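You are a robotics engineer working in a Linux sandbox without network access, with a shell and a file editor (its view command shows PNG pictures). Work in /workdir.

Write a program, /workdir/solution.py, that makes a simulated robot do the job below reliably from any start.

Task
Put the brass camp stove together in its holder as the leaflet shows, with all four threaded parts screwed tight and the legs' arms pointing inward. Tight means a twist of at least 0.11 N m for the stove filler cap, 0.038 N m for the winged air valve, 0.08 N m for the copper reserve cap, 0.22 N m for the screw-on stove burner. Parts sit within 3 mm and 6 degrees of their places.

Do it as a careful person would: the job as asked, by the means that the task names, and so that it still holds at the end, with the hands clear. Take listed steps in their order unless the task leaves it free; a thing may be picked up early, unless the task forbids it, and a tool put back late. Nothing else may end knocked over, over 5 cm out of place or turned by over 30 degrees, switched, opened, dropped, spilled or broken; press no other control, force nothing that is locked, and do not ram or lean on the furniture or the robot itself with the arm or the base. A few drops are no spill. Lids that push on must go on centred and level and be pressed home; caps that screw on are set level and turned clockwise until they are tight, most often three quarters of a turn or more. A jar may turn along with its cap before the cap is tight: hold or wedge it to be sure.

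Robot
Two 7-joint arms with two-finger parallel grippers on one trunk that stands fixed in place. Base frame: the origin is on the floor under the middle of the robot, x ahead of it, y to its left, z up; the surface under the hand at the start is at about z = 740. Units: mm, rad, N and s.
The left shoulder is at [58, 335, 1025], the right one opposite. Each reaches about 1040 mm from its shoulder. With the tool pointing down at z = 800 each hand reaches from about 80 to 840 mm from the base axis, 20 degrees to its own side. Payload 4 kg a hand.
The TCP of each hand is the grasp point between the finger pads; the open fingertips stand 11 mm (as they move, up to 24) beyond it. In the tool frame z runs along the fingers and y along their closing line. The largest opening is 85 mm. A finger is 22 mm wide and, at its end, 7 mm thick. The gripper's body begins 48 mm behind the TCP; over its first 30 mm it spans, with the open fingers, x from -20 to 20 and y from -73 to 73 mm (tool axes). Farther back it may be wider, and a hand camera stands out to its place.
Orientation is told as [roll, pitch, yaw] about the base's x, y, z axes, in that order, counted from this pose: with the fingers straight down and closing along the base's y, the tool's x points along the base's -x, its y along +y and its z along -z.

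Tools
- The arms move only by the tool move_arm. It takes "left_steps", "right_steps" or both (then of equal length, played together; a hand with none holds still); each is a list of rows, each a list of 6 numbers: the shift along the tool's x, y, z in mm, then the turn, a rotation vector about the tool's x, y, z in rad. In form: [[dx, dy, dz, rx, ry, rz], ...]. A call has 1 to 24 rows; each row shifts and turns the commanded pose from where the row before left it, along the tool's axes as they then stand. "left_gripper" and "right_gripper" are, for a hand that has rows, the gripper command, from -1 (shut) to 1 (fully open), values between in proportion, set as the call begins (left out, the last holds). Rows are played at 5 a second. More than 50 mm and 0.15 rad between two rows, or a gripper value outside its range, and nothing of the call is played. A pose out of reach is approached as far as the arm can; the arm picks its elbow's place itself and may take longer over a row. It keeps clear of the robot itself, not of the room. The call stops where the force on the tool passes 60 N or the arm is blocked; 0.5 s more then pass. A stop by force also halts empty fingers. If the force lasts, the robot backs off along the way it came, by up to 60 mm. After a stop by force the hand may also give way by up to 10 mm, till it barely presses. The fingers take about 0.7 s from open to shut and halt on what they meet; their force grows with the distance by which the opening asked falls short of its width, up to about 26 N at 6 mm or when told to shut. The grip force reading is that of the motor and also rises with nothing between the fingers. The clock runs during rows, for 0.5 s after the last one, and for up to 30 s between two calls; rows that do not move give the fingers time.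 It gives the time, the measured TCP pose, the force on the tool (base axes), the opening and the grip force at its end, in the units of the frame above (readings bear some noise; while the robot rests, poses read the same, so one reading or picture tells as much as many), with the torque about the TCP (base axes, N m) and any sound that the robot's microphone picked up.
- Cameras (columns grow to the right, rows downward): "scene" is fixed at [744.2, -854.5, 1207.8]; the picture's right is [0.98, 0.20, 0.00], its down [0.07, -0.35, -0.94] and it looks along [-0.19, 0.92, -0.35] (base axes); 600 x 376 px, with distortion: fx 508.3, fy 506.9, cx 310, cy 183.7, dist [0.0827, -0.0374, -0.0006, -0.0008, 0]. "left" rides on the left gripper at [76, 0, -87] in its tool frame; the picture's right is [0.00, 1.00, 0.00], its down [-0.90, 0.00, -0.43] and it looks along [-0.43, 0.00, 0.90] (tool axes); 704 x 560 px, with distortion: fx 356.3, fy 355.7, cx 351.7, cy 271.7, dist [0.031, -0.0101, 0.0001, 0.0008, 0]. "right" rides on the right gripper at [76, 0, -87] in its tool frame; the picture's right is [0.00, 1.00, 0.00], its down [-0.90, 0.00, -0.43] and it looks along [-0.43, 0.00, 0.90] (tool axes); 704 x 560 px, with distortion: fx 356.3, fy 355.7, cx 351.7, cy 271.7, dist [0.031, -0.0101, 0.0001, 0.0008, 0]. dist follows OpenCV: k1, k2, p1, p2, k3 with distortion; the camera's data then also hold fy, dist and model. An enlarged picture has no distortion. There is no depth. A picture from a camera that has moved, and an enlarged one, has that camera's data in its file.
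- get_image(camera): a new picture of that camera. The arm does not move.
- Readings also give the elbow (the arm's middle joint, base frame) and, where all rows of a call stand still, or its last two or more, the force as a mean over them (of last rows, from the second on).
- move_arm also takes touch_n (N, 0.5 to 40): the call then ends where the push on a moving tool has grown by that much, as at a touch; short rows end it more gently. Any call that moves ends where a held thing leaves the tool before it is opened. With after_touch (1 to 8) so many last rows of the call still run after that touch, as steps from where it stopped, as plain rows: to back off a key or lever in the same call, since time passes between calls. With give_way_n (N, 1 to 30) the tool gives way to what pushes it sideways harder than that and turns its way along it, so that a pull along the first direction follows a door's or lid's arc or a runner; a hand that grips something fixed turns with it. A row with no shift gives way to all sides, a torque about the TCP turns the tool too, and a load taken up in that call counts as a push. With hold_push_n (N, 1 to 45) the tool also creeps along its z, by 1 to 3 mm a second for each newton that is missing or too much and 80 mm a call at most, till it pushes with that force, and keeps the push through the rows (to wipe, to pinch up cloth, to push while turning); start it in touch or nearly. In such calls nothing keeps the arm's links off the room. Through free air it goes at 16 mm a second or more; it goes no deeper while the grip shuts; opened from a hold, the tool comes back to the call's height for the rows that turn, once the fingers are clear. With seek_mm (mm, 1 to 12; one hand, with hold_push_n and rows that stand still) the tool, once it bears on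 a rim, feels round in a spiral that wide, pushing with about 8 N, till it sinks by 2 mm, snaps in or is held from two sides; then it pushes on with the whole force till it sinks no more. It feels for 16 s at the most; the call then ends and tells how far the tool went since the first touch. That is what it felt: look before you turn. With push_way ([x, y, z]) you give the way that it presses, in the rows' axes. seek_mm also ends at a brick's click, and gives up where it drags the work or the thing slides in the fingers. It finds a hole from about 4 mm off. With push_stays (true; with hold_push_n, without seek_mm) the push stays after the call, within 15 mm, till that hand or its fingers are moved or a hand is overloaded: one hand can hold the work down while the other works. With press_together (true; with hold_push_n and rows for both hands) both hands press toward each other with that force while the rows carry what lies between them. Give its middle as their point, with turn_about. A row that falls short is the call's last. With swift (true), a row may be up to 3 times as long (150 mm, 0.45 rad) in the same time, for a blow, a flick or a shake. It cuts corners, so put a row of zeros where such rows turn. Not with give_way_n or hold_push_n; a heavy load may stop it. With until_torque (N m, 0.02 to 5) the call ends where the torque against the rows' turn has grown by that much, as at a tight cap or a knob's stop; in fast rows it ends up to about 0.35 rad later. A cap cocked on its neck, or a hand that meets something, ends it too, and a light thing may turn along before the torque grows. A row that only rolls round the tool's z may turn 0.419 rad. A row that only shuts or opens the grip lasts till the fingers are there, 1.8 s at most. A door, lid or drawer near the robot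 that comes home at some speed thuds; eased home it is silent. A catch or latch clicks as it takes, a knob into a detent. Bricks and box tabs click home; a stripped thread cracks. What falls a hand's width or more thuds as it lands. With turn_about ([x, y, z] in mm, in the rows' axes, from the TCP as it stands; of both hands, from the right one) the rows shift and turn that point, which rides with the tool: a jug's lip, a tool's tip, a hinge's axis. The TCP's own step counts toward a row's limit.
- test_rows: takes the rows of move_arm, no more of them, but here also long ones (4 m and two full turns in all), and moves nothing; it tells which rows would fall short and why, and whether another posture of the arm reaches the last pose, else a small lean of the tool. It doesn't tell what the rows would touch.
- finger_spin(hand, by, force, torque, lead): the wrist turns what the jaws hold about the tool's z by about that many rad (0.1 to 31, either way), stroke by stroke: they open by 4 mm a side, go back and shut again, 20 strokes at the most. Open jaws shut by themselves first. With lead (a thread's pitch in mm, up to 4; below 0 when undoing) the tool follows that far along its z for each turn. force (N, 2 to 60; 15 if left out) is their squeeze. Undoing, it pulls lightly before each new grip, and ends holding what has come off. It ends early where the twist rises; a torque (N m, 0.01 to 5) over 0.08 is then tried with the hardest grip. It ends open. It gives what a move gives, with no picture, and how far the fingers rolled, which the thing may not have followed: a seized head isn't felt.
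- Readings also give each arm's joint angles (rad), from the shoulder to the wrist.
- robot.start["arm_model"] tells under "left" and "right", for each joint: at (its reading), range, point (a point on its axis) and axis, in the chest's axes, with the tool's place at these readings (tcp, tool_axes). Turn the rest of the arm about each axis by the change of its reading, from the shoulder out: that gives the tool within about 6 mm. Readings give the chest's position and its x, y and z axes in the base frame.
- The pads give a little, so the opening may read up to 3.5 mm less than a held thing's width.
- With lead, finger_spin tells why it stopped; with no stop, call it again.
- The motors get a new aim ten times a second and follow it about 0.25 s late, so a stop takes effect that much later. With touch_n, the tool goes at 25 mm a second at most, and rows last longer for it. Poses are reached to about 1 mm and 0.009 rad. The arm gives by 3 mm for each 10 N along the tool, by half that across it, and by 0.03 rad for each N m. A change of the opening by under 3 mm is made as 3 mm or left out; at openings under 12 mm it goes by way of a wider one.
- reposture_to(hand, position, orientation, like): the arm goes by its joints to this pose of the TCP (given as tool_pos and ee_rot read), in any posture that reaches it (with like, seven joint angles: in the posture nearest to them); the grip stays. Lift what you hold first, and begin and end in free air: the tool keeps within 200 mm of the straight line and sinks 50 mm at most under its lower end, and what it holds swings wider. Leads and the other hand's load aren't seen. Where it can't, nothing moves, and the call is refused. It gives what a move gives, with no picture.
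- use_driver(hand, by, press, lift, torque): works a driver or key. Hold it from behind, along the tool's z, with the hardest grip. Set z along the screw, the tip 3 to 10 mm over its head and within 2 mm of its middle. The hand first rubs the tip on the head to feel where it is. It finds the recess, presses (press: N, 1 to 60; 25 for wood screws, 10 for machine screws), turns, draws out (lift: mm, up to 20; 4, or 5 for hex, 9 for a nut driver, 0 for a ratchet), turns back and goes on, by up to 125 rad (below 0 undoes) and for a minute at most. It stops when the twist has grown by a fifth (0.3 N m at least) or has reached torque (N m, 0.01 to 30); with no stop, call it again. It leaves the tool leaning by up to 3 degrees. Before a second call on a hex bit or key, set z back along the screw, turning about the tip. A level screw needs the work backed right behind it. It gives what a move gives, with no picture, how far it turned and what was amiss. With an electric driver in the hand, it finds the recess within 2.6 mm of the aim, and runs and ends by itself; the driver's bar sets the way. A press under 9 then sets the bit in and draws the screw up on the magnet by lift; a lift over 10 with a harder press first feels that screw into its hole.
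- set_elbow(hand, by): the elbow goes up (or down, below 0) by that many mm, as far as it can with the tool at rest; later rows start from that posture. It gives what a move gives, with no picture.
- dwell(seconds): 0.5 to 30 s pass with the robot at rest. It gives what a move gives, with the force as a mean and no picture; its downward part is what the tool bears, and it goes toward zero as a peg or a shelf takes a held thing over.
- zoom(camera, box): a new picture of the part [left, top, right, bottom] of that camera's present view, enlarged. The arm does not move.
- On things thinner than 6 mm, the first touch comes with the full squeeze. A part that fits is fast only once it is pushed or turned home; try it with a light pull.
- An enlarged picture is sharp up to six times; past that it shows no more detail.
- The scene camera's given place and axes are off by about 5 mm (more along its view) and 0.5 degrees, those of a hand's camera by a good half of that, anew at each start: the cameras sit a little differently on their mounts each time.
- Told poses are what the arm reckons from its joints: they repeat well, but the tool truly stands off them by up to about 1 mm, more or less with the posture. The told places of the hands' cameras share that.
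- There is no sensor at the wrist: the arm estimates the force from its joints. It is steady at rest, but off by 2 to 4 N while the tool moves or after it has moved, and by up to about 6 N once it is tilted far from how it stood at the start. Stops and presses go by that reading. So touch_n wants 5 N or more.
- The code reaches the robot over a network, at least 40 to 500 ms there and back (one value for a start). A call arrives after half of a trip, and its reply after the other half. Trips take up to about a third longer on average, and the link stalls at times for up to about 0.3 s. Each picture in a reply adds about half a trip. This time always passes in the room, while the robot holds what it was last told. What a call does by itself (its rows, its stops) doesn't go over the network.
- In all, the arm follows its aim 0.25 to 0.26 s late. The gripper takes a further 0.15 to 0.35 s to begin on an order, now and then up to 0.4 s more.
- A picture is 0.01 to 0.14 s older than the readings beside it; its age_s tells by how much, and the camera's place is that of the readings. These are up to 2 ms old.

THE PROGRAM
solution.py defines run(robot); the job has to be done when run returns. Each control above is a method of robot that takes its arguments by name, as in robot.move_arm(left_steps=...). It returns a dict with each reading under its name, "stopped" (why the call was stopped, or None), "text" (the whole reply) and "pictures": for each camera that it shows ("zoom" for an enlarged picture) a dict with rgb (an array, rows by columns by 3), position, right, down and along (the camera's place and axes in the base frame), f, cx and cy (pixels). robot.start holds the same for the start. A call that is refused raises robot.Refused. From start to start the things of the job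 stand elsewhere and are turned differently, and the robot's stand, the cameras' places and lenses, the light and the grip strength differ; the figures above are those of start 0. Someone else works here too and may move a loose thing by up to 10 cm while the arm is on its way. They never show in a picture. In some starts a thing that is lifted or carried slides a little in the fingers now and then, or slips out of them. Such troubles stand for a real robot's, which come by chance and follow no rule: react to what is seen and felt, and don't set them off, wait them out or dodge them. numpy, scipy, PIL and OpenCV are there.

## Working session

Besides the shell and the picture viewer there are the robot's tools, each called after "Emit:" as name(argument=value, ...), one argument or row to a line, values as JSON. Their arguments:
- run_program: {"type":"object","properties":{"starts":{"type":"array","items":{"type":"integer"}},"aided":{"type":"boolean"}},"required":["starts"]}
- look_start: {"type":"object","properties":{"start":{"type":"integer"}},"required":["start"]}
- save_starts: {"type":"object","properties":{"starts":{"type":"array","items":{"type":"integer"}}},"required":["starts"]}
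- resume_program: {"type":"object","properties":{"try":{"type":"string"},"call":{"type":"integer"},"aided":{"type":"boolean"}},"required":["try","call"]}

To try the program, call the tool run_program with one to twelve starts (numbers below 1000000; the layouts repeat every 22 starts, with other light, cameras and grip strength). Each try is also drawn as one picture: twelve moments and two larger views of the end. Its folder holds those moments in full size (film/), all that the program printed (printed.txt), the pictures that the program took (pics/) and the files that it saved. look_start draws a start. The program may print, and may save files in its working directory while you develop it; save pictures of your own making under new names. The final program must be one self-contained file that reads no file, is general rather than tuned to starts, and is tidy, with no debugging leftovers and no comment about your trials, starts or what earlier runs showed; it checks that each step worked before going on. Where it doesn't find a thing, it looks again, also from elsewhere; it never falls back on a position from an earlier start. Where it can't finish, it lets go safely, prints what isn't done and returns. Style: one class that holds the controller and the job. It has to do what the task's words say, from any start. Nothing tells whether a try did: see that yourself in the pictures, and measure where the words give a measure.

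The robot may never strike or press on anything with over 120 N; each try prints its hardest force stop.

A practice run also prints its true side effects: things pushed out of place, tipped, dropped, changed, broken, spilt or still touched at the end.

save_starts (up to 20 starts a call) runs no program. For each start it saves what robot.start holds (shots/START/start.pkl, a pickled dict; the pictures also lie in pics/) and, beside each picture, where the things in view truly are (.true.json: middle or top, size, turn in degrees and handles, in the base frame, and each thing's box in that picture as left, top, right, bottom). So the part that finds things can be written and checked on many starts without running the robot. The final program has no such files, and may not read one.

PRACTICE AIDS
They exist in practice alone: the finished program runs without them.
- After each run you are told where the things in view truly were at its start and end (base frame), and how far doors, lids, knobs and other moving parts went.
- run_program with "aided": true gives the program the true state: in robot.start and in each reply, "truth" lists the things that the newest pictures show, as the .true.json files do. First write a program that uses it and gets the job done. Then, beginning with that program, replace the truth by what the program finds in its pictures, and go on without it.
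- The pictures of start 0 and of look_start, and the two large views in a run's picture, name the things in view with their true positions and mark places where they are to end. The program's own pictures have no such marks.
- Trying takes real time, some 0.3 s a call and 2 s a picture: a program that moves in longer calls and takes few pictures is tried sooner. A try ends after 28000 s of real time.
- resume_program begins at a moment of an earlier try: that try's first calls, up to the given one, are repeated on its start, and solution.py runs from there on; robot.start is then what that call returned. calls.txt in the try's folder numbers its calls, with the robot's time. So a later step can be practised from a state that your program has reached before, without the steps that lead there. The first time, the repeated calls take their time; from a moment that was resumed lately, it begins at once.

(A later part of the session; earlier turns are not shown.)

```bash
cd /workdir; cat src/00_head.py src/10_geometry.py src/20_things.py
```

```text
"""Puts the brass camp stove together in the order of its leaflet."""

import itertools
from types import SimpleNamespace as Record

import cv2
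import numpy as np
from scipy import optimize, spatial
from scipy.spatial.transform import Rotation

X, Y, Z = np.eye(3)


# ---------------------------------------------------------------- poses (4 x 4 matrices, mm)

def unit(v):
    v = np.asarray(v, float)
    return v / np.maximum(np.linalg.norm(v, axis=-1, keepdims=True), 1e-9)


def frame(at=(0, 0, 0), axes=None):
    pose = np.eye(4)
    pose[:3, 3] = at
    if axes is not None:
        pose[:3, :3] = axes
    return pose


def turned(axis, degrees):
    return frame(axes=Rotation.from_rotvec(np.multiply(axis, np.radians(degrees))).as_matrix())


def shifted(pose, by):
    return frame(by) @ pose


def apply(pose, points):
    return np.asarray(points, float) @ pose[:3, :3].T + pose[:3, 3]


def angle(a, b):
    return float(np.degrees(np.arccos(np.clip(unit(a) @ unit(b), -1, 1))))


def heading(v):
    return float(np.degrees(np.arctan2(v[1], v[0])))


def turn_between(a, b):
    """Rotation vector, in the axes of pose a, that turns it into pose b."""
    return Rotation.from_matrix(a[:3, :3].T @ b[:3, :3]).as_rotvec()


def gap_between(a, b):
    return float(np.linalg.norm(a[:3, 3] - b[:3, 3]))


def between(a, b, count):
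    """Evenly spaced poses that lead from a to b in so many steps."""
    poses = np.tile(np.eye(4), (count + 1, 1, 1))
    poses[:, :3, 3] = np.linspace(a[:3, 3], b[:3, 3], count + 1)
    poses[:, :3, :3] = a[:3, :3] @ Rotation.from_rotvec(np.linspace(0, turn_between(a, b), count + 1)).as_matrix()
    return poses


# ---------------------------------------------------------------- shapes made of tubes and prisms

def tube(radius, z0, z1, bore=0.0, at=(0, 0), soft=(0, 0), pose=np.eye(4)):
    """Round solid along z; soft holds the fillets of its lower and upper rim."""
    return Record(pose=pose @ frame((*at, 0)), radius=radius, bore=bore, z=(z0, z1), soft=soft, corners=None)


def prism(corners, z0, z1, soft=0.0, pose=np.eye(4)):
    """Convex polygon, its corners anticlockwise, drawn out along z."""
    corners = np.array(corners, float)
    middle = corners.mean(0)
    corners = corners - middle
    run = np.roll(corners, -1, 0) - corners
    walls = unit(np.c_[run[:, 1], -run[:, 0]])
    return Record(pose=pose @ frame((*middle, 0)), radius=np.linalg.norm(corners, axis=1).max(), bore=0.0,
                  z=(z0, z1), soft=(soft, soft), corners=corners, walls=walls, reach=(walls * corners).sum(1))


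def box(x, y, z, soft=0.0, pose=np.eye(4)):
    (x0, x1), (y0, y1) = sorted(x), sorted(y)
    return prism([(x0, y0), (x1, y0), (x1, y1), (x0, y1)], *z, soft, pose)


def hexagon(flats, z0, z1, first=0.0):
    at = np.radians(first + 60 * np.arange(6))
    return prism(np.c_[np.cos(at), np.sin(at)] * flats / np.sqrt(3), z0, z1)


def placed(solids, pose):
    return [Record(**{**vars(s), "pose": pose @ s.pose}) for s in solids]


def distance(solids, points):
    """Distance from each point to the nearest solid, below zero inside one."""
    least = np.full(points.shape[:-1], 1e3)
    for s in solids:
        p = (points - s.pose[:3, 3]) @ s.pose[:3, :3]
        if s.corners is None:
            r = np.hypot(p[..., 0], p[..., 1])
            side = np.maximum(r - s.radius, s.bore - r) if s.bore else r - s.radius
        else:
            side = (p[..., :2] @ s.walls.T - s.reach).max(-1)
        end = np.maximum(s.z[0] - p[..., 2], p[..., 2] - s.z[1])
        least = np.minimum(least, np.where((side > 0) & (end > 0), np.hypot(side, end), np.maximum(side, end)))
    return least


def ray_span(s, p, d, radius):
    """Where the rays p + t d enter and leave the endless column over a solid's outline."""
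    if s.corners is None:
        a = (d[:, :2] ** 2).sum(1) + 1e-12
        b = (p[:, :2] * d[:, :2]).sum(1) / a
        root = b * b - ((p[:, :2] ** 2).sum(1) - radius ** 2) / a
        half = np.sqrt(np.maximum(root, 0))
        return np.where(root > 0, -b - half, 1e9), np.where(root > 0, -b + half, 1e9)
    rate = d[:, :2] @ s.walls.T + 1e-12
    t = (s.reach - p[:, :2] @ s.walls.T) / rate
    return np.where(rate < 0, t, -1e9).max(1), np.where(rate > 0, t, 1e9).min(1)


def hidden(solids, points, eye):
    """Tells for each point whether a solid lies between it and the eye."""
    out = np.zeros(len(points), bool)
    length = np.linalg.norm(eye - points, axis=1)
    rays = (eye - points) / length[:, None]
    for s in solids:
        p, d = (points - s.pose[:3, 3]) @ s.pose[:3, :3], rays @ s.pose[:3, :3]
        t0, t1 = ((z - p[:, 2]) / (d[:, 2] + 1e-12) for z in s.z)
        enter, leave = ray_span(s, p, d, s.radius)
        enter = np.maximum(np.maximum(enter, np.minimum(t0, t1)), 0)
        leave = np.minimum(np.minimum(leave, np.maximum(t0, t1)), length)
        hit = leave > enter
        if s.bore:
            into, out_of = ray_span(s, p, d, s.bore)
            hit &= (enter < into) | (leave > out_of)
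        out |= hit
    return out


def solid_edges(s, spacing, most):
    """Rows of point, normals of the two faces and fillet along the edges of one solid."""
    rows = []
    ends = list(zip(s.z, (-Z, Z), s.soft))
    if s.corners is None:
        for radius, way in ((s.radius, 1), (s.bore, -1)):
            if radius:
                at = np.linspace(0, 2 * np.pi, max(10, int(2 * np.pi * radius / spacing)), endpoint=False)
                for out in np.c_[np.cos(at), np.sin(at), 0 * at]:
                    rows += [(*(out * radius + z * Z), *(out * way), *up, soft * (way > 0)) for z, up, soft in ends]
    else:
        def spread(a, b):
            count = int(np.clip(np.linalg.norm(np.subtract(b, a)) / spacing, 2, most))
            return np.linspace(a, b, 2 * count + 1)[1::2]
        for i, (corner, wall) in enumerate(zip(s.corners, s.walls)):
            rows += [(*corner, z[0], *wall, 0, *s.walls[i - 1], 0, s.soft[0]) for z in spread(s.z[:1], s.z[1:])]
            for p in spread(corner, s.corners[(i + 1) % len(s.corners)]):
                rows += [(*p, z, *wall, 0, *up, soft) for z, up, soft in ends]
    rows = np.array(rows)
    axes = s.pose[:3, :3].T
    return np.c_[apply(s.pose, rows[:, :3]), rows[:, 3:6] @ axes, rows[:, 6:9] @ axes, rows[:, 9]]


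def shape(solids, spacing=2.0, plain=(), most=99):
    """A thing's solids with the edges that a camera can see; plain solids give no edges.

    Points lie on the edges at this spacing, but no more than most on a straight one.
    """
    every = [*solids, *plain]
    edges = np.vstack([solid_edges(s, spacing, most) for s in solids])
    p, a, b = edges[:, :3], edges[:, 3:6], edges[:, 6:9]
    free = np.minimum(distance(every, p + .3 * a - .1 * b), distance(every, p + .3 * b - .1 * a)) > 0
    flanks = [(*apply(s.pose, z * Z), *s.pose[:3, 2], s.radius) for s in solids if s.corners is None
              for z in np.arange(s.z[0] + s.soft[0] + .6, s.z[1] - s.soft[1] - .3,
                                 max(spacing * .7, (s.z[1] - s.z[0]) / most / 3))]
    filling = np.random.default_rng(0).uniform(p.min(0), p.max(0), (9000, 3))
    return Record(solids=every, edges=edges[free], flanks=np.reshape(flanks, (-1, 7)), points=p, middle=p.mean(0),
                  core=filling[distance(every, filling) < 0][:40])


def outline(thing, pose, eye):
    """Points on the edges that show from the eye, and the direction across each edge."""
    eye = (eye - pose[:3, 3]) @ pose[:3, :3]
    p, a, b, soft = np.split(thing.edges, [3, 6, 9], axis=1)
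    sight = unit(eye - p)
    front_a, front_b = (a * sight).sum(1), (b * sight).sum(1)
    across = unit(np.cross(np.cross(a, b), sight))
    across *= np.sign((across * (a + b)).sum(1, keepdims=True) + 1e-9)
    border = front_a * front_b < 0
    keep = border | ((np.minimum(front_a, front_b) > .08) & (soft[:, 0] < .6))
    clear = p + .25 * (a + b)
    p = np.where(border[:, None], p + soft * (across - a - b), p)
    found = [(p[keep], across[keep], clear[keep])]
    centre, axis, radius = np.split(thing.flanks, [3, 6], axis=1)
    away = eye - centre - ((eye - centre) * axis).sum(1, keepdims=True) * axis
    share = radius / np.maximum(np.linalg.norm(away, axis=1, keepdims=True), 1e-6)
    keep = (share[:, 0] < .8) & (np.abs((unit(eye - centre) * axis).sum(1)) < .985)
    for side in (1, -1):
        out = unit(away) * share + side * np.cross(axis, unit(away)) * np.sqrt(np.maximum(1 - share ** 2, 0))
        found.append(((centre + radius * out)[keep], out[keep], (centre + (radius + .25) * out)[keep]))
    p, across, clear = (np.vstack(column) for column in zip(*found))
    seen = ~hidden(thing.solids, clear, eye)
    return apply(pose, p[seen]), across[seen] @ pose[:3, :3].T


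# ---------------------------------------------------------------- the stove kit

TABLE = 740.0
BODY_FOOT = TABLE + 9
SOCKETS = [turned(Z, at) @ frame((71, 0, 0)) for at in (90, 210, 330)]
FILLER_NECK, RESERVE_STUD = (0, -45), (-39, 22.5)
PUMP = turned(Z, 30) @ frame((0, 0, 45)) @ turned(Y, 90)
ANY_ROLL = range(0, 360, 15)

BODY = shape(
    [tube(64.1, 10, 66, soft=(2, 8)), hexagon(16.5, 66, 78.2, 30), tube(5.9, 78.2, 94, soft=(0, 1.2)),
     tube(8.4, 66, 76.9, at=FILLER_NECK, soft=(0, 1.2)), tube(5.9, 66, 77.3, at=RESERVE_STUD, soft=(0, 1.2))]
    + [box(x, y, (0, 58.3), pose=socket) for socket in SOCKETS for x, y in (
        ((-6.5, 6.5), (3.85, 6.5)), ((-6.5, 6.5), (-6.5, -3.85)),
        ((3.85, 6.5), (-3.85, 3.85)), ((-6.5, -3.85), (-3.85, 3.85)))],
    plain=[tube(9, 62, 93, pose=PUMP)] + [box((-6, 15), (-15, 15), (0, 11), pose=socket) for socket in SOCKETS])
HOLDER = shape(
    [box(x, y, (-9, 10.5)) for x, y in (((-85.5, 96.6), (-78.7, -68.4)), ((-85.5, 96.6), (81.9, 92.2)),
                                        ((-85.5, -75.2), (-68.4, 81.9)), ((86.3, 96.6), (-68.4, 81.9)))],
    6, plain=[box((-76, 87), (-69, 82), (-9, 0))])
BODY_IN_HOLDER = Record(**{**vars(shape(BODY.solids[:17] + HOLDER.solids[:4], 4)), "core": BODY.core})
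RACK = shape([box((-80, 80), (-165, 165), (0, 12))], 5)
RACK_FITTINGS = shape([box((x - 16, x + 16), (-131, -99), (12, 32)) for x in (-50, 0, 50)], 3,
                      plain=[box((x - 4, x + 4), (30, 150), (12, 22)) for x in (-30, 30)])
LEG_BLOCKS = [frame((x, -115, 12)) @ turned(Z, 90) for x in (-50, 0, 50)]
BOARD = shape([box((-75, 75), (-135, 135), (0, 12))], 4)
BOARD_FITTINGS = shape([tube(5.7, 12, 23, at=(-33, 85))], 1.5)
LEAFLET_FACE = frame((0, -96, 0)) @ turned(X, -27)
LEAFLET = shape([box((-210, 210), (0, 1), (0, 299), pose=LEAFLET_FACE)], 12,
                plain=[prism([(-93, 0), (96, 0), (41, 262)], -208, 208, pose=frame(axes=np.c_[Y, Z, X]))])


def hold(width, band, at=(0, 0), rolls=(0,), cover=5):
    """A place for the pads: they close on a line along the part's axis, over the heights in band."""
    return Record(width=width, band=band, cover=cover, tilts=range(-120, 121, 5), grips=None,
                  frames=[frame((*at, sum(band) / 2)) @ turned(Z, roll) for roll in rolls])


def end_hold(height):
    """The pads on the two ends of a round part that lies on its side."""
    return Record(width=height, band=(-3, 3), cover=4, tilts=[0], grips=None,
                  frames=[frame((0, 0, height / 2)) @ turned(X, side) for side in (90, -90)])


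def cap(radius, height, bore, bevel, extra=()):
    return shape([tube(radius, 0, height - .9, bore, soft=(.5, .8)), tube(radius - bevel, height - 3, height), *extra],
                 1.2)


def kind(name, thing, colour, holds, seats, mouth, rests, rolls=ANY_ROLL, looks=(0,), drop=0.0, thread=None,
         stands=True, spare=None):
    """One sort of part.

    seats: where it ends, in the body's frame; mouth: the height at which it first meets its seat;
    rests: the (tilt, roll) in which it can lie on a flat top; rolls: turns about its axis that leave it
    the same for the job; looks: turns about its axis that look different; drop: how far it may slide
    home by itself; thread: its pitch and how far it runs down after it is set on;
    stands: whether it can be stood on the table; spare: holds that only serve to lay it elsewhere.
    """
    thing.middle = np.array([0, 0, thing.points[:, 2].max() / 2])
    return Record(name=name, shape=thing, colour=colour, holds=holds, seats=seats, mouth=mouth, rests=rests,
                  rolls=list(rolls), looks=looks, drop=drop, thread=thread, stands=stands,
                  spare=[end_hold(2 * thing.middle[2])] if spare is None else spare,
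                  size=np.linalg.norm(thing.points - thing.middle, axis=1).max())


def thread(pitch, run):
    return Record(pitch=pitch, run=run)


CAP_RESTS = [(0, 0), (90, 0), (180, 0)]
FILLER = kind("filler cap", cap(12.6, 14, 8.8, .95, [tube(2.95, 14, 21.8, soft=(0, .8))]), "brass",
              [hold(25.4, (1, 13))], [frame((*FILLER_NECK, 68))], 77, [(0, 0), (90, 0), (141, 0)],
              thread=thread(1.2, 3.6))
RESERVE = kind("reserve cap", cap(11.3, 18, 6.8, .95), "copper",
               [hold(22.6, (1, 16.5))], [frame((*RESERVE_STUD, 66.2))], 77.3, CAP_RESTS,
               thread=thread(1.0, 3.4))
VALVE = kind("air valve", shape([tube(6.4, 0, 9.8, 3), box((-12.3, 12.3), (-2.1, 2.1), (8.8, 20.5), 1.7)], .9), "brass",
             [hold(24.6, (11, 20), rolls=(90,), cover=4)], [frame((*FILLER_NECK, 82.2))], 89.8, [(114, 90), (0, 0)],
             rolls=(0, 180), looks=(0, 45, 90, 135), thread=thread(1.0, 3.2),
             spare=[hold(12.8, (0, 8.5), rolls=(90,), cover=4)])
CUP = kind("spirit cup", shape([tube(24, 0, 3.3, 6.7, soft=(2.4, 0)), tube(24, 3.3, 12.4, 22.5)], 1.6), "brass",
           [hold(48, (2.5, 12))], [frame((0, 0, 78.2))], 94, CAP_RESTS, drop=6)
BURNER = kind("burner", shape([hexagon(17.7, 0, 14.2), tube(18.9, 30.6, 35, soft=(1, 0)), tube(18.9, 35, 46, 16.3),
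                               tube(6, 35, 54, soft=(0, 1.6))], 1.5, plain=[tube(7, 14.2, 30.6)]), "brass",
              [hold(37.8, (31.5, 46), cover=7)], [frame((0, 0, 81))], 94, [(71, 0), (0, 0), (149, 0)],
              looks=(0, 30), thread=thread(1.2, 7.5))
INNER = kind("inner flame cap", cap(10.2, 17.8, 6.6, .85), "steel",
             [hold(20, (0, 16.5), cover=4)], [frame((0, 0, 120.8))], 136, CAP_RESTS, drop=6)
OUTER = kind("outer flame cap", cap(14.75, 23.6, 11.4, .75), "black",
             [hold(30, (0, 22.5))], [frame((0, 0, 120.8))], 139, CAP_RESTS, drop=4)
WINDSHIELD = kind("windshield", shape([tube(29, 0, 70, 27.5)], 2.5), "steel",
                  [hold(58, (30, 70), cover=10)], [frame((0, 0, 66.2))], 145, [(0, 0), (15, 0), (90, 0)])
LEG = kind("leg", shape([box((-3.45, 3.45), (-3.45, 3.45), (0, 30), .5), tube(3.25, 30, 133, soft=(0, 1)),
                         tube(1.6, 133, 137), box((0, 31.7), (-2.5, 2.5), (119, 125.1), .5)], .9, most=10), "steel",
           [hold(6.5, (100, 134), rolls=(0, 180), cover=15), hold(6.5, (70, 105), rolls=(90, 270), cover=18)],
           [socket @ frame((0, 0, 34.3)) @ turned(Z, 180) for socket in SOCKETS], 58.3, [(0, 0), (90, 90), (90, -90)],
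           rolls=(0,), looks=range(0, 360, 30), stands=False, spare=[])
RING = kind("pot ring", shape([tube(63.3, 0, 4, 37)] + [box((38.5, 62.1), (-2.5, 2.5), (4, 12.7), .5, turned(Z, at))
                                                        for at in range(0, 360, 60)], 3), "black",
            [hold(28, (0, 4), at=(0, 49.3), rolls=(0, 180), cover=3.5)], [frame((0, 0, 159.4))], 171.5, [(0, 0)],
            rolls=range(0, 360, 60), looks=(0, 15, 30, 45), stands=False, spare=[])
ORDER = [FILLER, RESERVE, VALVE, CUP, BURNER, INNER, OUTER, WINDSHIELD, LEG, LEG, LEG, RING]
```

```bash
cd /workdir; cat src/30_arm.py src/35_grasp.py
```

```text
# ---------------------------------------------------------------- the arms and hands

SIDES = {"left": 1, "right": -1}
CAMERAS = (*SIDES, "scene")
UPPER_ARM, FOREARM, WRIST_TO_TCP = 420.8, 314.3, 309.5
POINTING_DOWN = frame(axes=np.diag([-1.0, 1, -1]))
CAMERA = frame((76, 0, -87), np.array([[0, -.9026, -.4305], [1, 0, 0], [0, -.4305, .9026]]))
FULL_OPENING = 85.3
ELBOW_SWING = .3
PAD_LENGTH = 37.5


def shoulder(hand):
    return np.array([60, 330 * SIDES[hand], 1024.7])


def attitude(yaw, pitch=0.0, at=(0, 0, 0)):
    return frame(at) @ turned(Z, yaw) @ turned(Y, pitch) @ POINTING_DOWN


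def fingertip(opening):
    """How far the fingertips stand beyond the TCP; the fingers swing on links."""
    return -32.6 + np.sqrt(57.15 ** 2 - (opening / 2 - 5.1) ** 2)


def zyz(axes):
    return (np.arctan2(axes[..., 1, 2], axes[..., 0, 2]), np.arccos(np.clip(axes[..., 2, 2], -1, 1)),
            np.arctan2(axes[..., 2, 1], -axes[..., 2, 0]))


def posture(hand, poses, swing=ELBOW_SWING):
    """The arm for a stack of tool poses, with its elbow up and swung outward."""
    side, root = SIDES[hand], shoulder(hand)
    wrist = poses[:, :3, 3] - WRIST_TO_TCP * poses[:, :3, 2]
    span = np.linalg.norm(wrist - root, axis=1, keepdims=True)
    out = unit(wrist - root)
    up = unit(Z - out * out[:, 2:])
    up = up * np.cos(swing) + np.cross(up, out) * side * np.sin(swing)
    bend = np.clip((UPPER_ARM ** 2 + span ** 2 - FOREARM ** 2) / (2 * UPPER_ARM * span), -1, 1)
    upper = bend * out + np.sqrt(1 - bend ** 2) * up
    elbow = root + UPPER_ARM * upper
    lower, hinge = unit(wrist - elbow), np.cross(up, out)
    forearm = np.stack([np.cross(hinge, lower), hinge, lower], -1)
    a1, a2, a3 = zyz(np.stack([np.cross(hinge, upper), hinge, upper], -1))
    a4 = np.arccos(np.clip((upper * lower).sum(1), -1, 1))
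    a5, a6, a7 = zyz(forearm.transpose(0, 2, 1) @ poses[:, :3, :3] * [-1, -1, 1])
    span = span[:, 0]
    slack = np.min([(731 - span) / 100, (span - 270) / 100, 2.9 - abs(a5), a6 - .2, 1.97 - a6, 2.92 - abs(a7),
                    (wrist[:, 0] - 150) / 100, (wrist[:, 1] * side + 220) / 100], axis=0)
    return Record(joints=np.c_[-side * a1, a2, side * a3, a4, side * a5, a6, side * a7], slack=slack,
                  span_room=(731 - span) / 100, wrist=wrist, elbow=elbow, forearm=forearm, wrist_angles=np.c_[a5, a6, a7])


def sweep(hand, start, goal, by_joints):
    """Tool poses from start to goal; by_joints, the wrist turns the way its joints' ranges allow."""
    ends = posture(hand, np.array([start, goal]))
    turn = np.linalg.norm(np.diff(ends.wrist_angles, axis=0) if by_joints else turn_between(start, goal))
    poses = between(start, goal, int(max(gap_between(start, goal) / 22, turn / .065)) + 1)
    if by_joints:
        wrists = np.zeros_like(poses)
        wrists[:, :3, 3] = np.linspace(*ends.wrist, len(poses))
        bends = Rotation.from_euler("ZYZ", np.linspace(*ends.wrist_angles, len(poses))).as_matrix()
        poses[:, :3, :3] = posture(hand, wrists).forearm @ bends * [-1, -1, 1]
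    return poses


def hand_solids(opening):
    """What of the hand can hide things from a camera, in the tool frame."""
    half, tip = opening / 2, fingertip(opening)
    solids = [box((-16, 16), (-40, 40), (-100, -51)), tube(45, -330, -100)]
    for side in (1, -1):
        links = [(half + 1, tip - 37), (6, -81), (62, -90), (half + 33, tip - 46), (half + 14, tip - 37)]
        solids += [box((-11.4, 11.4), (side * (half + .3), side * (half + 7.5)), (tip - PAD_LENGTH, tip + .6)),
                   box((-8, 8), (side * (half + 6), side * (half + 14)), (tip - PAD_LENGTH, tip - 5)),
                   prism(links, -20, 20, pose=frame(axes=np.c_[side * Y, Z, side * X]))]
    return solids


def hand_balls(opening):
    """Rows of centre and radius that fill the hand and wrist, in the tool frame."""
    half, tip = opening / 2, fingertip(opening)

    def grid(xs, ys, zs, radius):
        return [(x, y, z, radius) for x in xs for y in ys for z in zs]

    balls = grid([0], [0], range(-135, -330, -30), 50) + grid([0], (-20, 0, 20), (-75, -100), 25)
    balls += grid((55, 82), [0], [-102], 25) + grid([-42], (-10, 10), (-92, -110), 22)
    balls += grid([60], (-34, -12, 12, 34), [-153], 27)
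    for side in (1, -1):
        balls += grid(np.linspace(-11, 11, 5), side * (half + np.array([0, 7])), tip - np.array([0, 4, 9, 15]), 0)
        balls += grid((-7.5, 0, 7.5), [side * (half + 3.5)], tip - np.arange(19, 38, 5), 3.5)
        balls += grid((-4, 4), [side * (half + 9.5)], tip - np.arange(10, 38, 6), 4)
        for a, b in (((half + 9, tip - 45), (13, -81)), ((half + 25, tip - 50), (60, -82))):
            balls += [(x, side * y, z, 10) for x in (-11, 0, 11) for y, z in np.linspace(a, b, 5)]
    return np.array(balls)


def clearance(hand, poses, balls, solids, limit=25.0):
    """For each tool pose, the least room between the arm with its balls and the table or the solids."""
    arm = posture(hand, poses)
    forearm = arm.wrist[:, None] + np.linspace(.12, 1, 8)[:, None] * (arm.elbow - arm.wrist)[:, None]
    centres = np.concatenate([balls[:, :3] @ poses[:, :3, :3].transpose(0, 2, 1) + poses[:, None, :3, 3], forearm], 1)
    radii = np.r_[balls[:, 3], np.linspace(60, 95, 8)]
    room = np.minimum(centres[..., 2] - radii - TABLE, limit)
    low, high = centres.min(0) - radii[:, None] - limit, centres.max(0) + radii[:, None] + limit
    for s in solids:
        middle = apply(s.pose, Z * sum(s.z) / 2)
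        extent = np.abs(s.pose[:3, 2]) * (s.z[1] - s.z[0]) / 2 + s.radius * np.linalg.norm(s.pose[:3, :2], axis=1)
        near = ((low < middle + extent) & (high > middle - extent)).all(1)
        if near.any():
            room[:, near] = np.minimum(room[:, near], distance([s], centres[:, near]) - radii[near])
    return room.min(1)


def load_balls(kind, in_hand):
    points = kind.shape.points[::max(1, len(kind.shape.points) // 120)]
    return np.c_[apply(in_hand, points), np.zeros(len(points))]


def parking(hand):
    return attitude(60 * SIDES[hand], 0, (320, 440 * SIDES[hand], 1100))


def raised(hand, pose, height):
    """The pose lifted to this height and drawn back as far as the arm's reach demands."""
    pose = shifted(pose, Z * max(0, height - pose[2, 3]))
    out = pose[:3, 3] - WRIST_TO_TCP * pose[:3, 2] - shoulder(hand)
    over = np.linalg.norm(out[:2]) - np.sqrt(max(722 ** 2 - out[2] ** 2, 1))
    return shifted(pose, -unit(out * [1, 1, 0]) * max(over, 0))


def route(hand, start, goal, balls, solids):
    """Poses from start to goal that keep the arm in reach and clear of the solids, or None."""
    ends = np.array([start, goal])
    room = min(14, clearance(hand, ends, balls, solids).min() - .5)
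    slack = min(0, posture(hand, ends).slack.min() - .05)
    if clearance(hand, ends[1:], balls, solids)[0] < 0:
        return None
    ways = [[start, goal]] + [[start, raised(hand, start, height), raised(hand, goal, height), goal]
                              for height in (860, 920, 990, 1070)]
    ways += [[*way[:2], attitude(yaw, 0, (470, 150 * SIDES[hand], 1070)), *way[2:]]
             for way in ways[2::2] for yaw in (0, 90, 180, 270)]
    for way, by_joints in itertools.product(ways, (False, True)):
        legs = [sweep(hand, a, b, by_joints and np.linalg.norm(turn_between(a, b)) > .3)
                for a, b in zip(way, way[1:]) if not np.allclose(a, b)] or [ends]
        poses = np.concatenate(legs)
        arm = posture(hand, poses)
        if arm.slack.min() > slack and np.abs(np.diff(arm.wrist_angles, axis=0)).max() < .25 \
                and clearance(hand, poses, balls, solids).min() > room:
            return [pose for leg in legs for pose in (*leg[2:-1:2], leg[-1])]
    return None


def effort(hand, poses, start):
    """About how many seconds it takes to get to each pose."""
    turns = Rotation.from_matrix(start[:3, :3].T @ poses[:, :3, :3]).magnitude()
    winding = np.abs(posture(hand, poses).wrist_angles - posture(hand, start[None]).wrist_angles).max(1)
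    return np.max([np.linalg.norm(poses[:, :3, 3] - start[:3, 3], axis=1) / 150, turns / .5, winding / .5], axis=0)


def standpoints(hand, point, backs, balls, solids, lowest):
    """Free tool poses that point at the point from these distances."""
    leans = [np.eye(4)] + [turned(Z, at) @ turned(Y, tilt) @ turned(Z, -at)
                           for tilt in (20, 40) for at in range(0, 360, 45)]
    poses = np.array([frame(point) @ lean @ attitude(yaw) @ frame((0, 0, -back))
                      for lean in leans for yaw in range(0, 360, 30) for back in backs])
    poses = poses[(posture(hand, poses).slack > .15) & (poses[:, 2, 3] > lowest)]
    return poses[clearance(hand, poses, balls, solids) > 20] if len(poses) else poses


def pick_standpoints(hand, poses, start, points, solids, count, twist=0.0):
    """Some poses near each other that show the points from different sides; with twist, differently turned."""
    if not len(poses):
        return []
    eyes = (poses @ CAMERA)[:, :3, 3]
    sights = unit(eyes - points.mean(0))
    rays = np.repeat(eyes, len(points), 0)
    covered = hidden(solids, np.tile(points, (len(eyes), 1)), rays).reshape(len(eyes), -1).mean(1)
    cost = 30 * covered + 25 * np.maximum(.72 - sights[:, 2], 0) + np.linalg.norm(eyes - points.mean(0), axis=1) / 60
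    sights = np.c_[sights, twist * poses[:, :3, 0]]
    apart, chosen = np.full(len(poses), .85 + twist), []
    for _ in range(count):
        best = np.argmin(cost + effort(hand, poses, chosen[-1] if chosen else start) - 16 * apart)
        chosen.append(poses[best])
        apart = np.minimum(apart, np.linalg.norm(sights - sights[best], axis=1))
    return chosen


# ---------------------------------------------------------------- choosing grasps

BACK = frame((0, 0, -45))


def grips(kind, hold):
    """Tool poses in a part's frame that put the pads on this hold, their tilts and how poorly they hold."""
    tip, tools, tilts, costs = fingertip(hold.width), [], [], []
    offsets = lattice(spread(12, 3), [0], np.arange(-8.0, 32) - tip)
    line = np.outer(np.arange(*hold.band, .5) + .25 - np.mean(hold.band), Z)
    pads = lattice(spread(11, 2.2), np.array([-1, 1]) * (hold.width / 2 + 1.5), tip - np.arange(0, PAD_LENGTH, 2.5))
    room = np.vstack([pads, lattice(spread(18, 3), spread(30, 5), [-44])])
    for tilt in hold.tilts:
        lean = turned(Y, tilt) @ POINTING_DOWN
        x, _, z = (line @ lean[:3, :3] - offsets[:, None]).T
        inside = np.min([11 - abs(x), tip - z, z - tip + PAD_LENGTH], axis=0)
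        cover, firm = (np.clip(inside / margin, 0, 1).sum(0) / 2 for margin in (1.5, 4))
        good = np.flatnonzero(cover >= hold.cover)
        good = good[distance(kind.shape.solids, apply(hold.frames[0] @ lean, room + offsets[good, None])).min(1) > .9]
        poor = 6 * hold.cover / firm[good] + abs(offsets[good, 0]) / 5 + (offsets[good, 2] + tip + 8) / 12
        for at in hold.frames:
            tools += [at @ lean @ frame(offset) for offset in offsets[good]]
            tilts += [abs(tilt)] * len(good)
            costs += list(poor)
    return np.array(tools), np.array(tilts), np.array(costs)


def open_balls(width, gap):
    """The room that the fingers need to close on this width, from a gap at each side."""
    balls = hand_balls(width + 2 * gap)
    balls[:, 2] += fingertip(width) - fingertip(width + 2 * gap)
    balls[balls[:, 3] >= 10, 3] += 3
    return balls


def lean_costs(poses, tools, width, most):
    """For each grip on each pose of a part, the cost of the hand's lean; infinite if it meets the table."""
    up = poses[:, 2] @ tools
    lean = np.degrees(np.arccos(np.clip(-up[..., 2], -1, 1)))
    lowest = up[..., 3] + up[..., 2] * fingertip(width) - 11 * abs(up[..., 0]) - width / 2 * abs(up[..., 1])
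    return np.where((lean < most) & (lowest > TABLE + .7), (lean / 28) ** 3 + 30 * abs(up[..., 1]), np.inf)


def standing_costs(hand, tools, rise, balls, solids, start):
    """What speaks against each tool pose, which is reached from behind and from above; infinite if it fails."""
    costs = np.full(len(tools), np.inf)
    slack = np.min([posture(hand, poses).slack for poses in (tools, tools @ BACK, shifted(tools, Z * rise))], axis=0)
    index = np.flatnonzero(slack > .02)
    for poses, least in ((tools, .7), (tools @ BACK, 5), (shifted(tools, Z * rise), 2), (shifted(tools, Z * 4), 1.2)):
        if not len(index):
            return costs
        room = clearance(hand, poses[index], balls, solids, 5)
        index, room = index[room >= least], room[room >= least]
    if len(index):
        costs[index] = 14 / room + .4 / (slack[index] + .05) + effort(hand, tools[index], start) / 3
    return costs


def choose_grasp(hand, kind, pose, goal, solids, start, limit):
    """The best way for a hand to take a part to one of the goal's poses, if one costs less than the limit."""
    best = None
    if len(kind.rolls) > 6:
        pose = pose @ turned(Z, heading(-pose[2]))
    picks = np.array([pose @ turned(Z, roll) for roll in kind.rolls])
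    for hold, (gap, penalty) in itertools.product(goal.holds, ((6, 0), (3, 4))):
        tools, tilts, costs = hold.grips = hold.grips or grips(kind, hold)
        costs = costs + penalty + goal.per_tilt * tilts
        balls = open_balls(hold.width, gap)
        take = lean_costs(picks, tools, hold.width, 62)
        leave = lean_costs(goal.poses, tools, hold.width, goal.lean) + goal.costs
        bound = costs + take.min(1) + leave.min(1) + 9.5
        order = np.argsort(bound)
        for rows in np.array_split(order, np.cumsum(np.minimum(np.arange(1, len(order) / 8), 16)).astype(int)):
            if not len(rows) or bound[rows[0]] >= limit:
                break
            for table, other, poses, rise in ((take, leave, picks, 30), (leave, take, goal.poses, goal.rise)):
                table[rows] += np.where(table[rows] + (costs[rows] + other[rows].min(1))[:, None] < limit - 3, 0, np.inf)
                row, column = np.nonzero(np.isfinite(table[rows]))
                if len(row):
                    table[rows[row], column] += standing_costs(hand, poses[column] @ tools[rows[row]], rise, balls,
                                                               solids, start)
            for row in rows:
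                if costs[row] + take[row].min() + leave[row].min() < limit:
                    limit = costs[row] + take[row].min() + leave[row].min()
                    best = Record(cost=limit, hand=hand, width=hold.width, gap=gap, goal=goal,
                                  tool=picks[take[row].argmin()] @ tools[row],
                                  end=goal.poses[leave[row].argmin()] @ tools[row],
                                  place=goal.poses[leave[row].argmin()])
    return best


def seat_goal(kind, seat):
    """The poses in which a part may be let go on its seat."""
    lifts = [kind.thread.run] if kind.thread else np.unique(np.linspace(0, kind.drop, 4))
    rolls = ANY_ROLL if kind.thread else kind.rolls
    return Record(poses=np.array([seat @ frame((0, 0, lift)) @ turned(Z, roll) for lift in lifts for roll in rolls]),
                  costs=np.repeat(lifts, len(rolls)) / 2, rise=kind.mouth - kind.seats[0][2, 3] + 10 - lifts[0],
                  holds=kind.holds, lean=95, per_tilt=1.0, final=True)


def resting(kind, spot, way, rest):
    """The pose of a part that rests on a spot and points this way."""
    turn = turned(Z, way) @ turned(Y, rest[0]) @ turned(Z, rest[1]) @ frame(-kind.shape.middle)
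    return shifted(turn, spot - Z * apply(turn, kind.shape.points)[:, 2].min())


def stand_goal(kind, spots, cost):
    """The poses in which a part may be stood up on the way, for a better grasp."""
    ways = range(0, 360, 20)
    return Record(poses=np.array([resting(kind, spot, way, (0, 0)) for spot in spots for way in ways]),
                  costs=cost + np.repeat(np.arange(len(spots)), len(ways)) / 2, rise=25,
                  holds=kind.holds, lean=62, per_tilt=0.0, final=False)


def lay_goal(kind, place):
    """The poses in which a part may be laid down on the way, from where it can be stood up."""
    return Record(poses=np.array([place @ turned(Z, roll) for roll in kind.rolls]), costs=0, rise=25,
                  holds=kind.holds + kind.spare, lean=62, per_tilt=0.0, final=False)


def free_spots(kind, body, marks, solids, count=5):
    """Flat places among the marks on the table that have room round them and are well in reach."""
    spots = ground(solids, body[:3, 3] + lattice(spread(360, 12), spread(360, 12)))
    spots = spots[(beyond(marks, spots) < -12) & (distance(solids, spots + Z * 10) > 8)]
    rim = np.array([turned(Z, at)[:3, 0] for at in range(0, 360, 24)])
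    edge = ground(solids, (spots[:, None] + (kind.size + 3) * rim).reshape(-1, 3))[:, 2].reshape(len(spots), -1)
    spots = spots[(edge == spots[:, 2:]).all(1)]
    room = np.array([(distance(solids, spots[:, None] + (kind.size + out) * rim + Z * (10 + out / 3)) > 7).mean(1)
                     for out in (-kind.size / 2, 4, 16, 30, 50, 80, 120)])
    above = np.array([attitude(0, 0, spot + Z * 70) for spot in spots])
    reach = np.max([np.minimum(posture(hand, above).slack, .6) for hand in SIDES], axis=0)
    scores = 2 * room.sum(0) + 6 * reach - np.linalg.norm(spots - body[:3, 3], axis=1) / 200
    return spots[peaks(scores * (room[:2].min(0) == 1) * (reach > .1), spots, 60, count)]


def plan_move(kind, pose, seat, spots, solids, starts, detour):
    """The next move of a part: onto its seat, else stood up on a spot, else laid down there.

    starts holds each hand's tool pose and the cost of using that hand; detour is the cost of a further move.
    """
    def best_of(origin, goals):
        best = None
        for (goal, limit), (hand, (start, extra)) in itertools.product(goals, starts.items()):
            found = choose_grasp(hand, kind, origin, goal, solids, start, min(limit, best.cost if best else limit) - extra)
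            if found:
                best, found.cost = found, found.cost + extra
        return best

    final, standing = seat_goal(kind, seat), kind.stands and len(spots) > 0
    goals = [(final, 34), *([(stand_goal(kind, spots, detour), 200)] if standing else []), (final, 200)]
    best = best_of(pose, goals)
    lying_rest = min(kind.rests, key=lambda rest: abs(rest[0] - 90))
    for spot, way in itertools.product(spots[:3] if standing else [], (180, 130, 230)):
        limit = (best.cost if best else 250) - detour - 20
        if limit < 45:
            break
        place = resting(kind, spot, way, lying_rest)
        onward = best_of(place, [(goal, min(most, limit)) for goal, most in goals[1:]])
        laying = onward and best_of(pose, [(lay_goal(kind, place), limit + 20 - onward.cost)])
        if laying:
            return laying
    return best


def twisting_centre(hand, kind, pose, run, solids):
    """The lowest place of the upright tool on a screwed part at which it can turn all round down the run."""
    hold = kind.holds[0]
    for depth in np.arange(hold.band[0], hold.band[1] - hold.cover):
        centre = pose[:3, 3] + Z * (depth + fingertip(hold.width))
        tools = np.array([attitude(yaw, 0, centre - Z * run) for yaw in ANY_ROLL])
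        if clearance(hand, tools, open_balls(hold.width, 5), solids).min() > 2:
            return centre
    raise RuntimeError(f"no room to turn the {kind.name}")


def grounded(kind, pose, solids):
    """The pose of a part, set exactly on the top that it seems to rest on."""
    points = apply(pose, kind.shape.points)
    above = (points - ground(solids, points))[:, 2]
    above = above[above > -4].min(initial=9)
    return shifted(pose, -Z * above * (abs(above) < 2.5))
```

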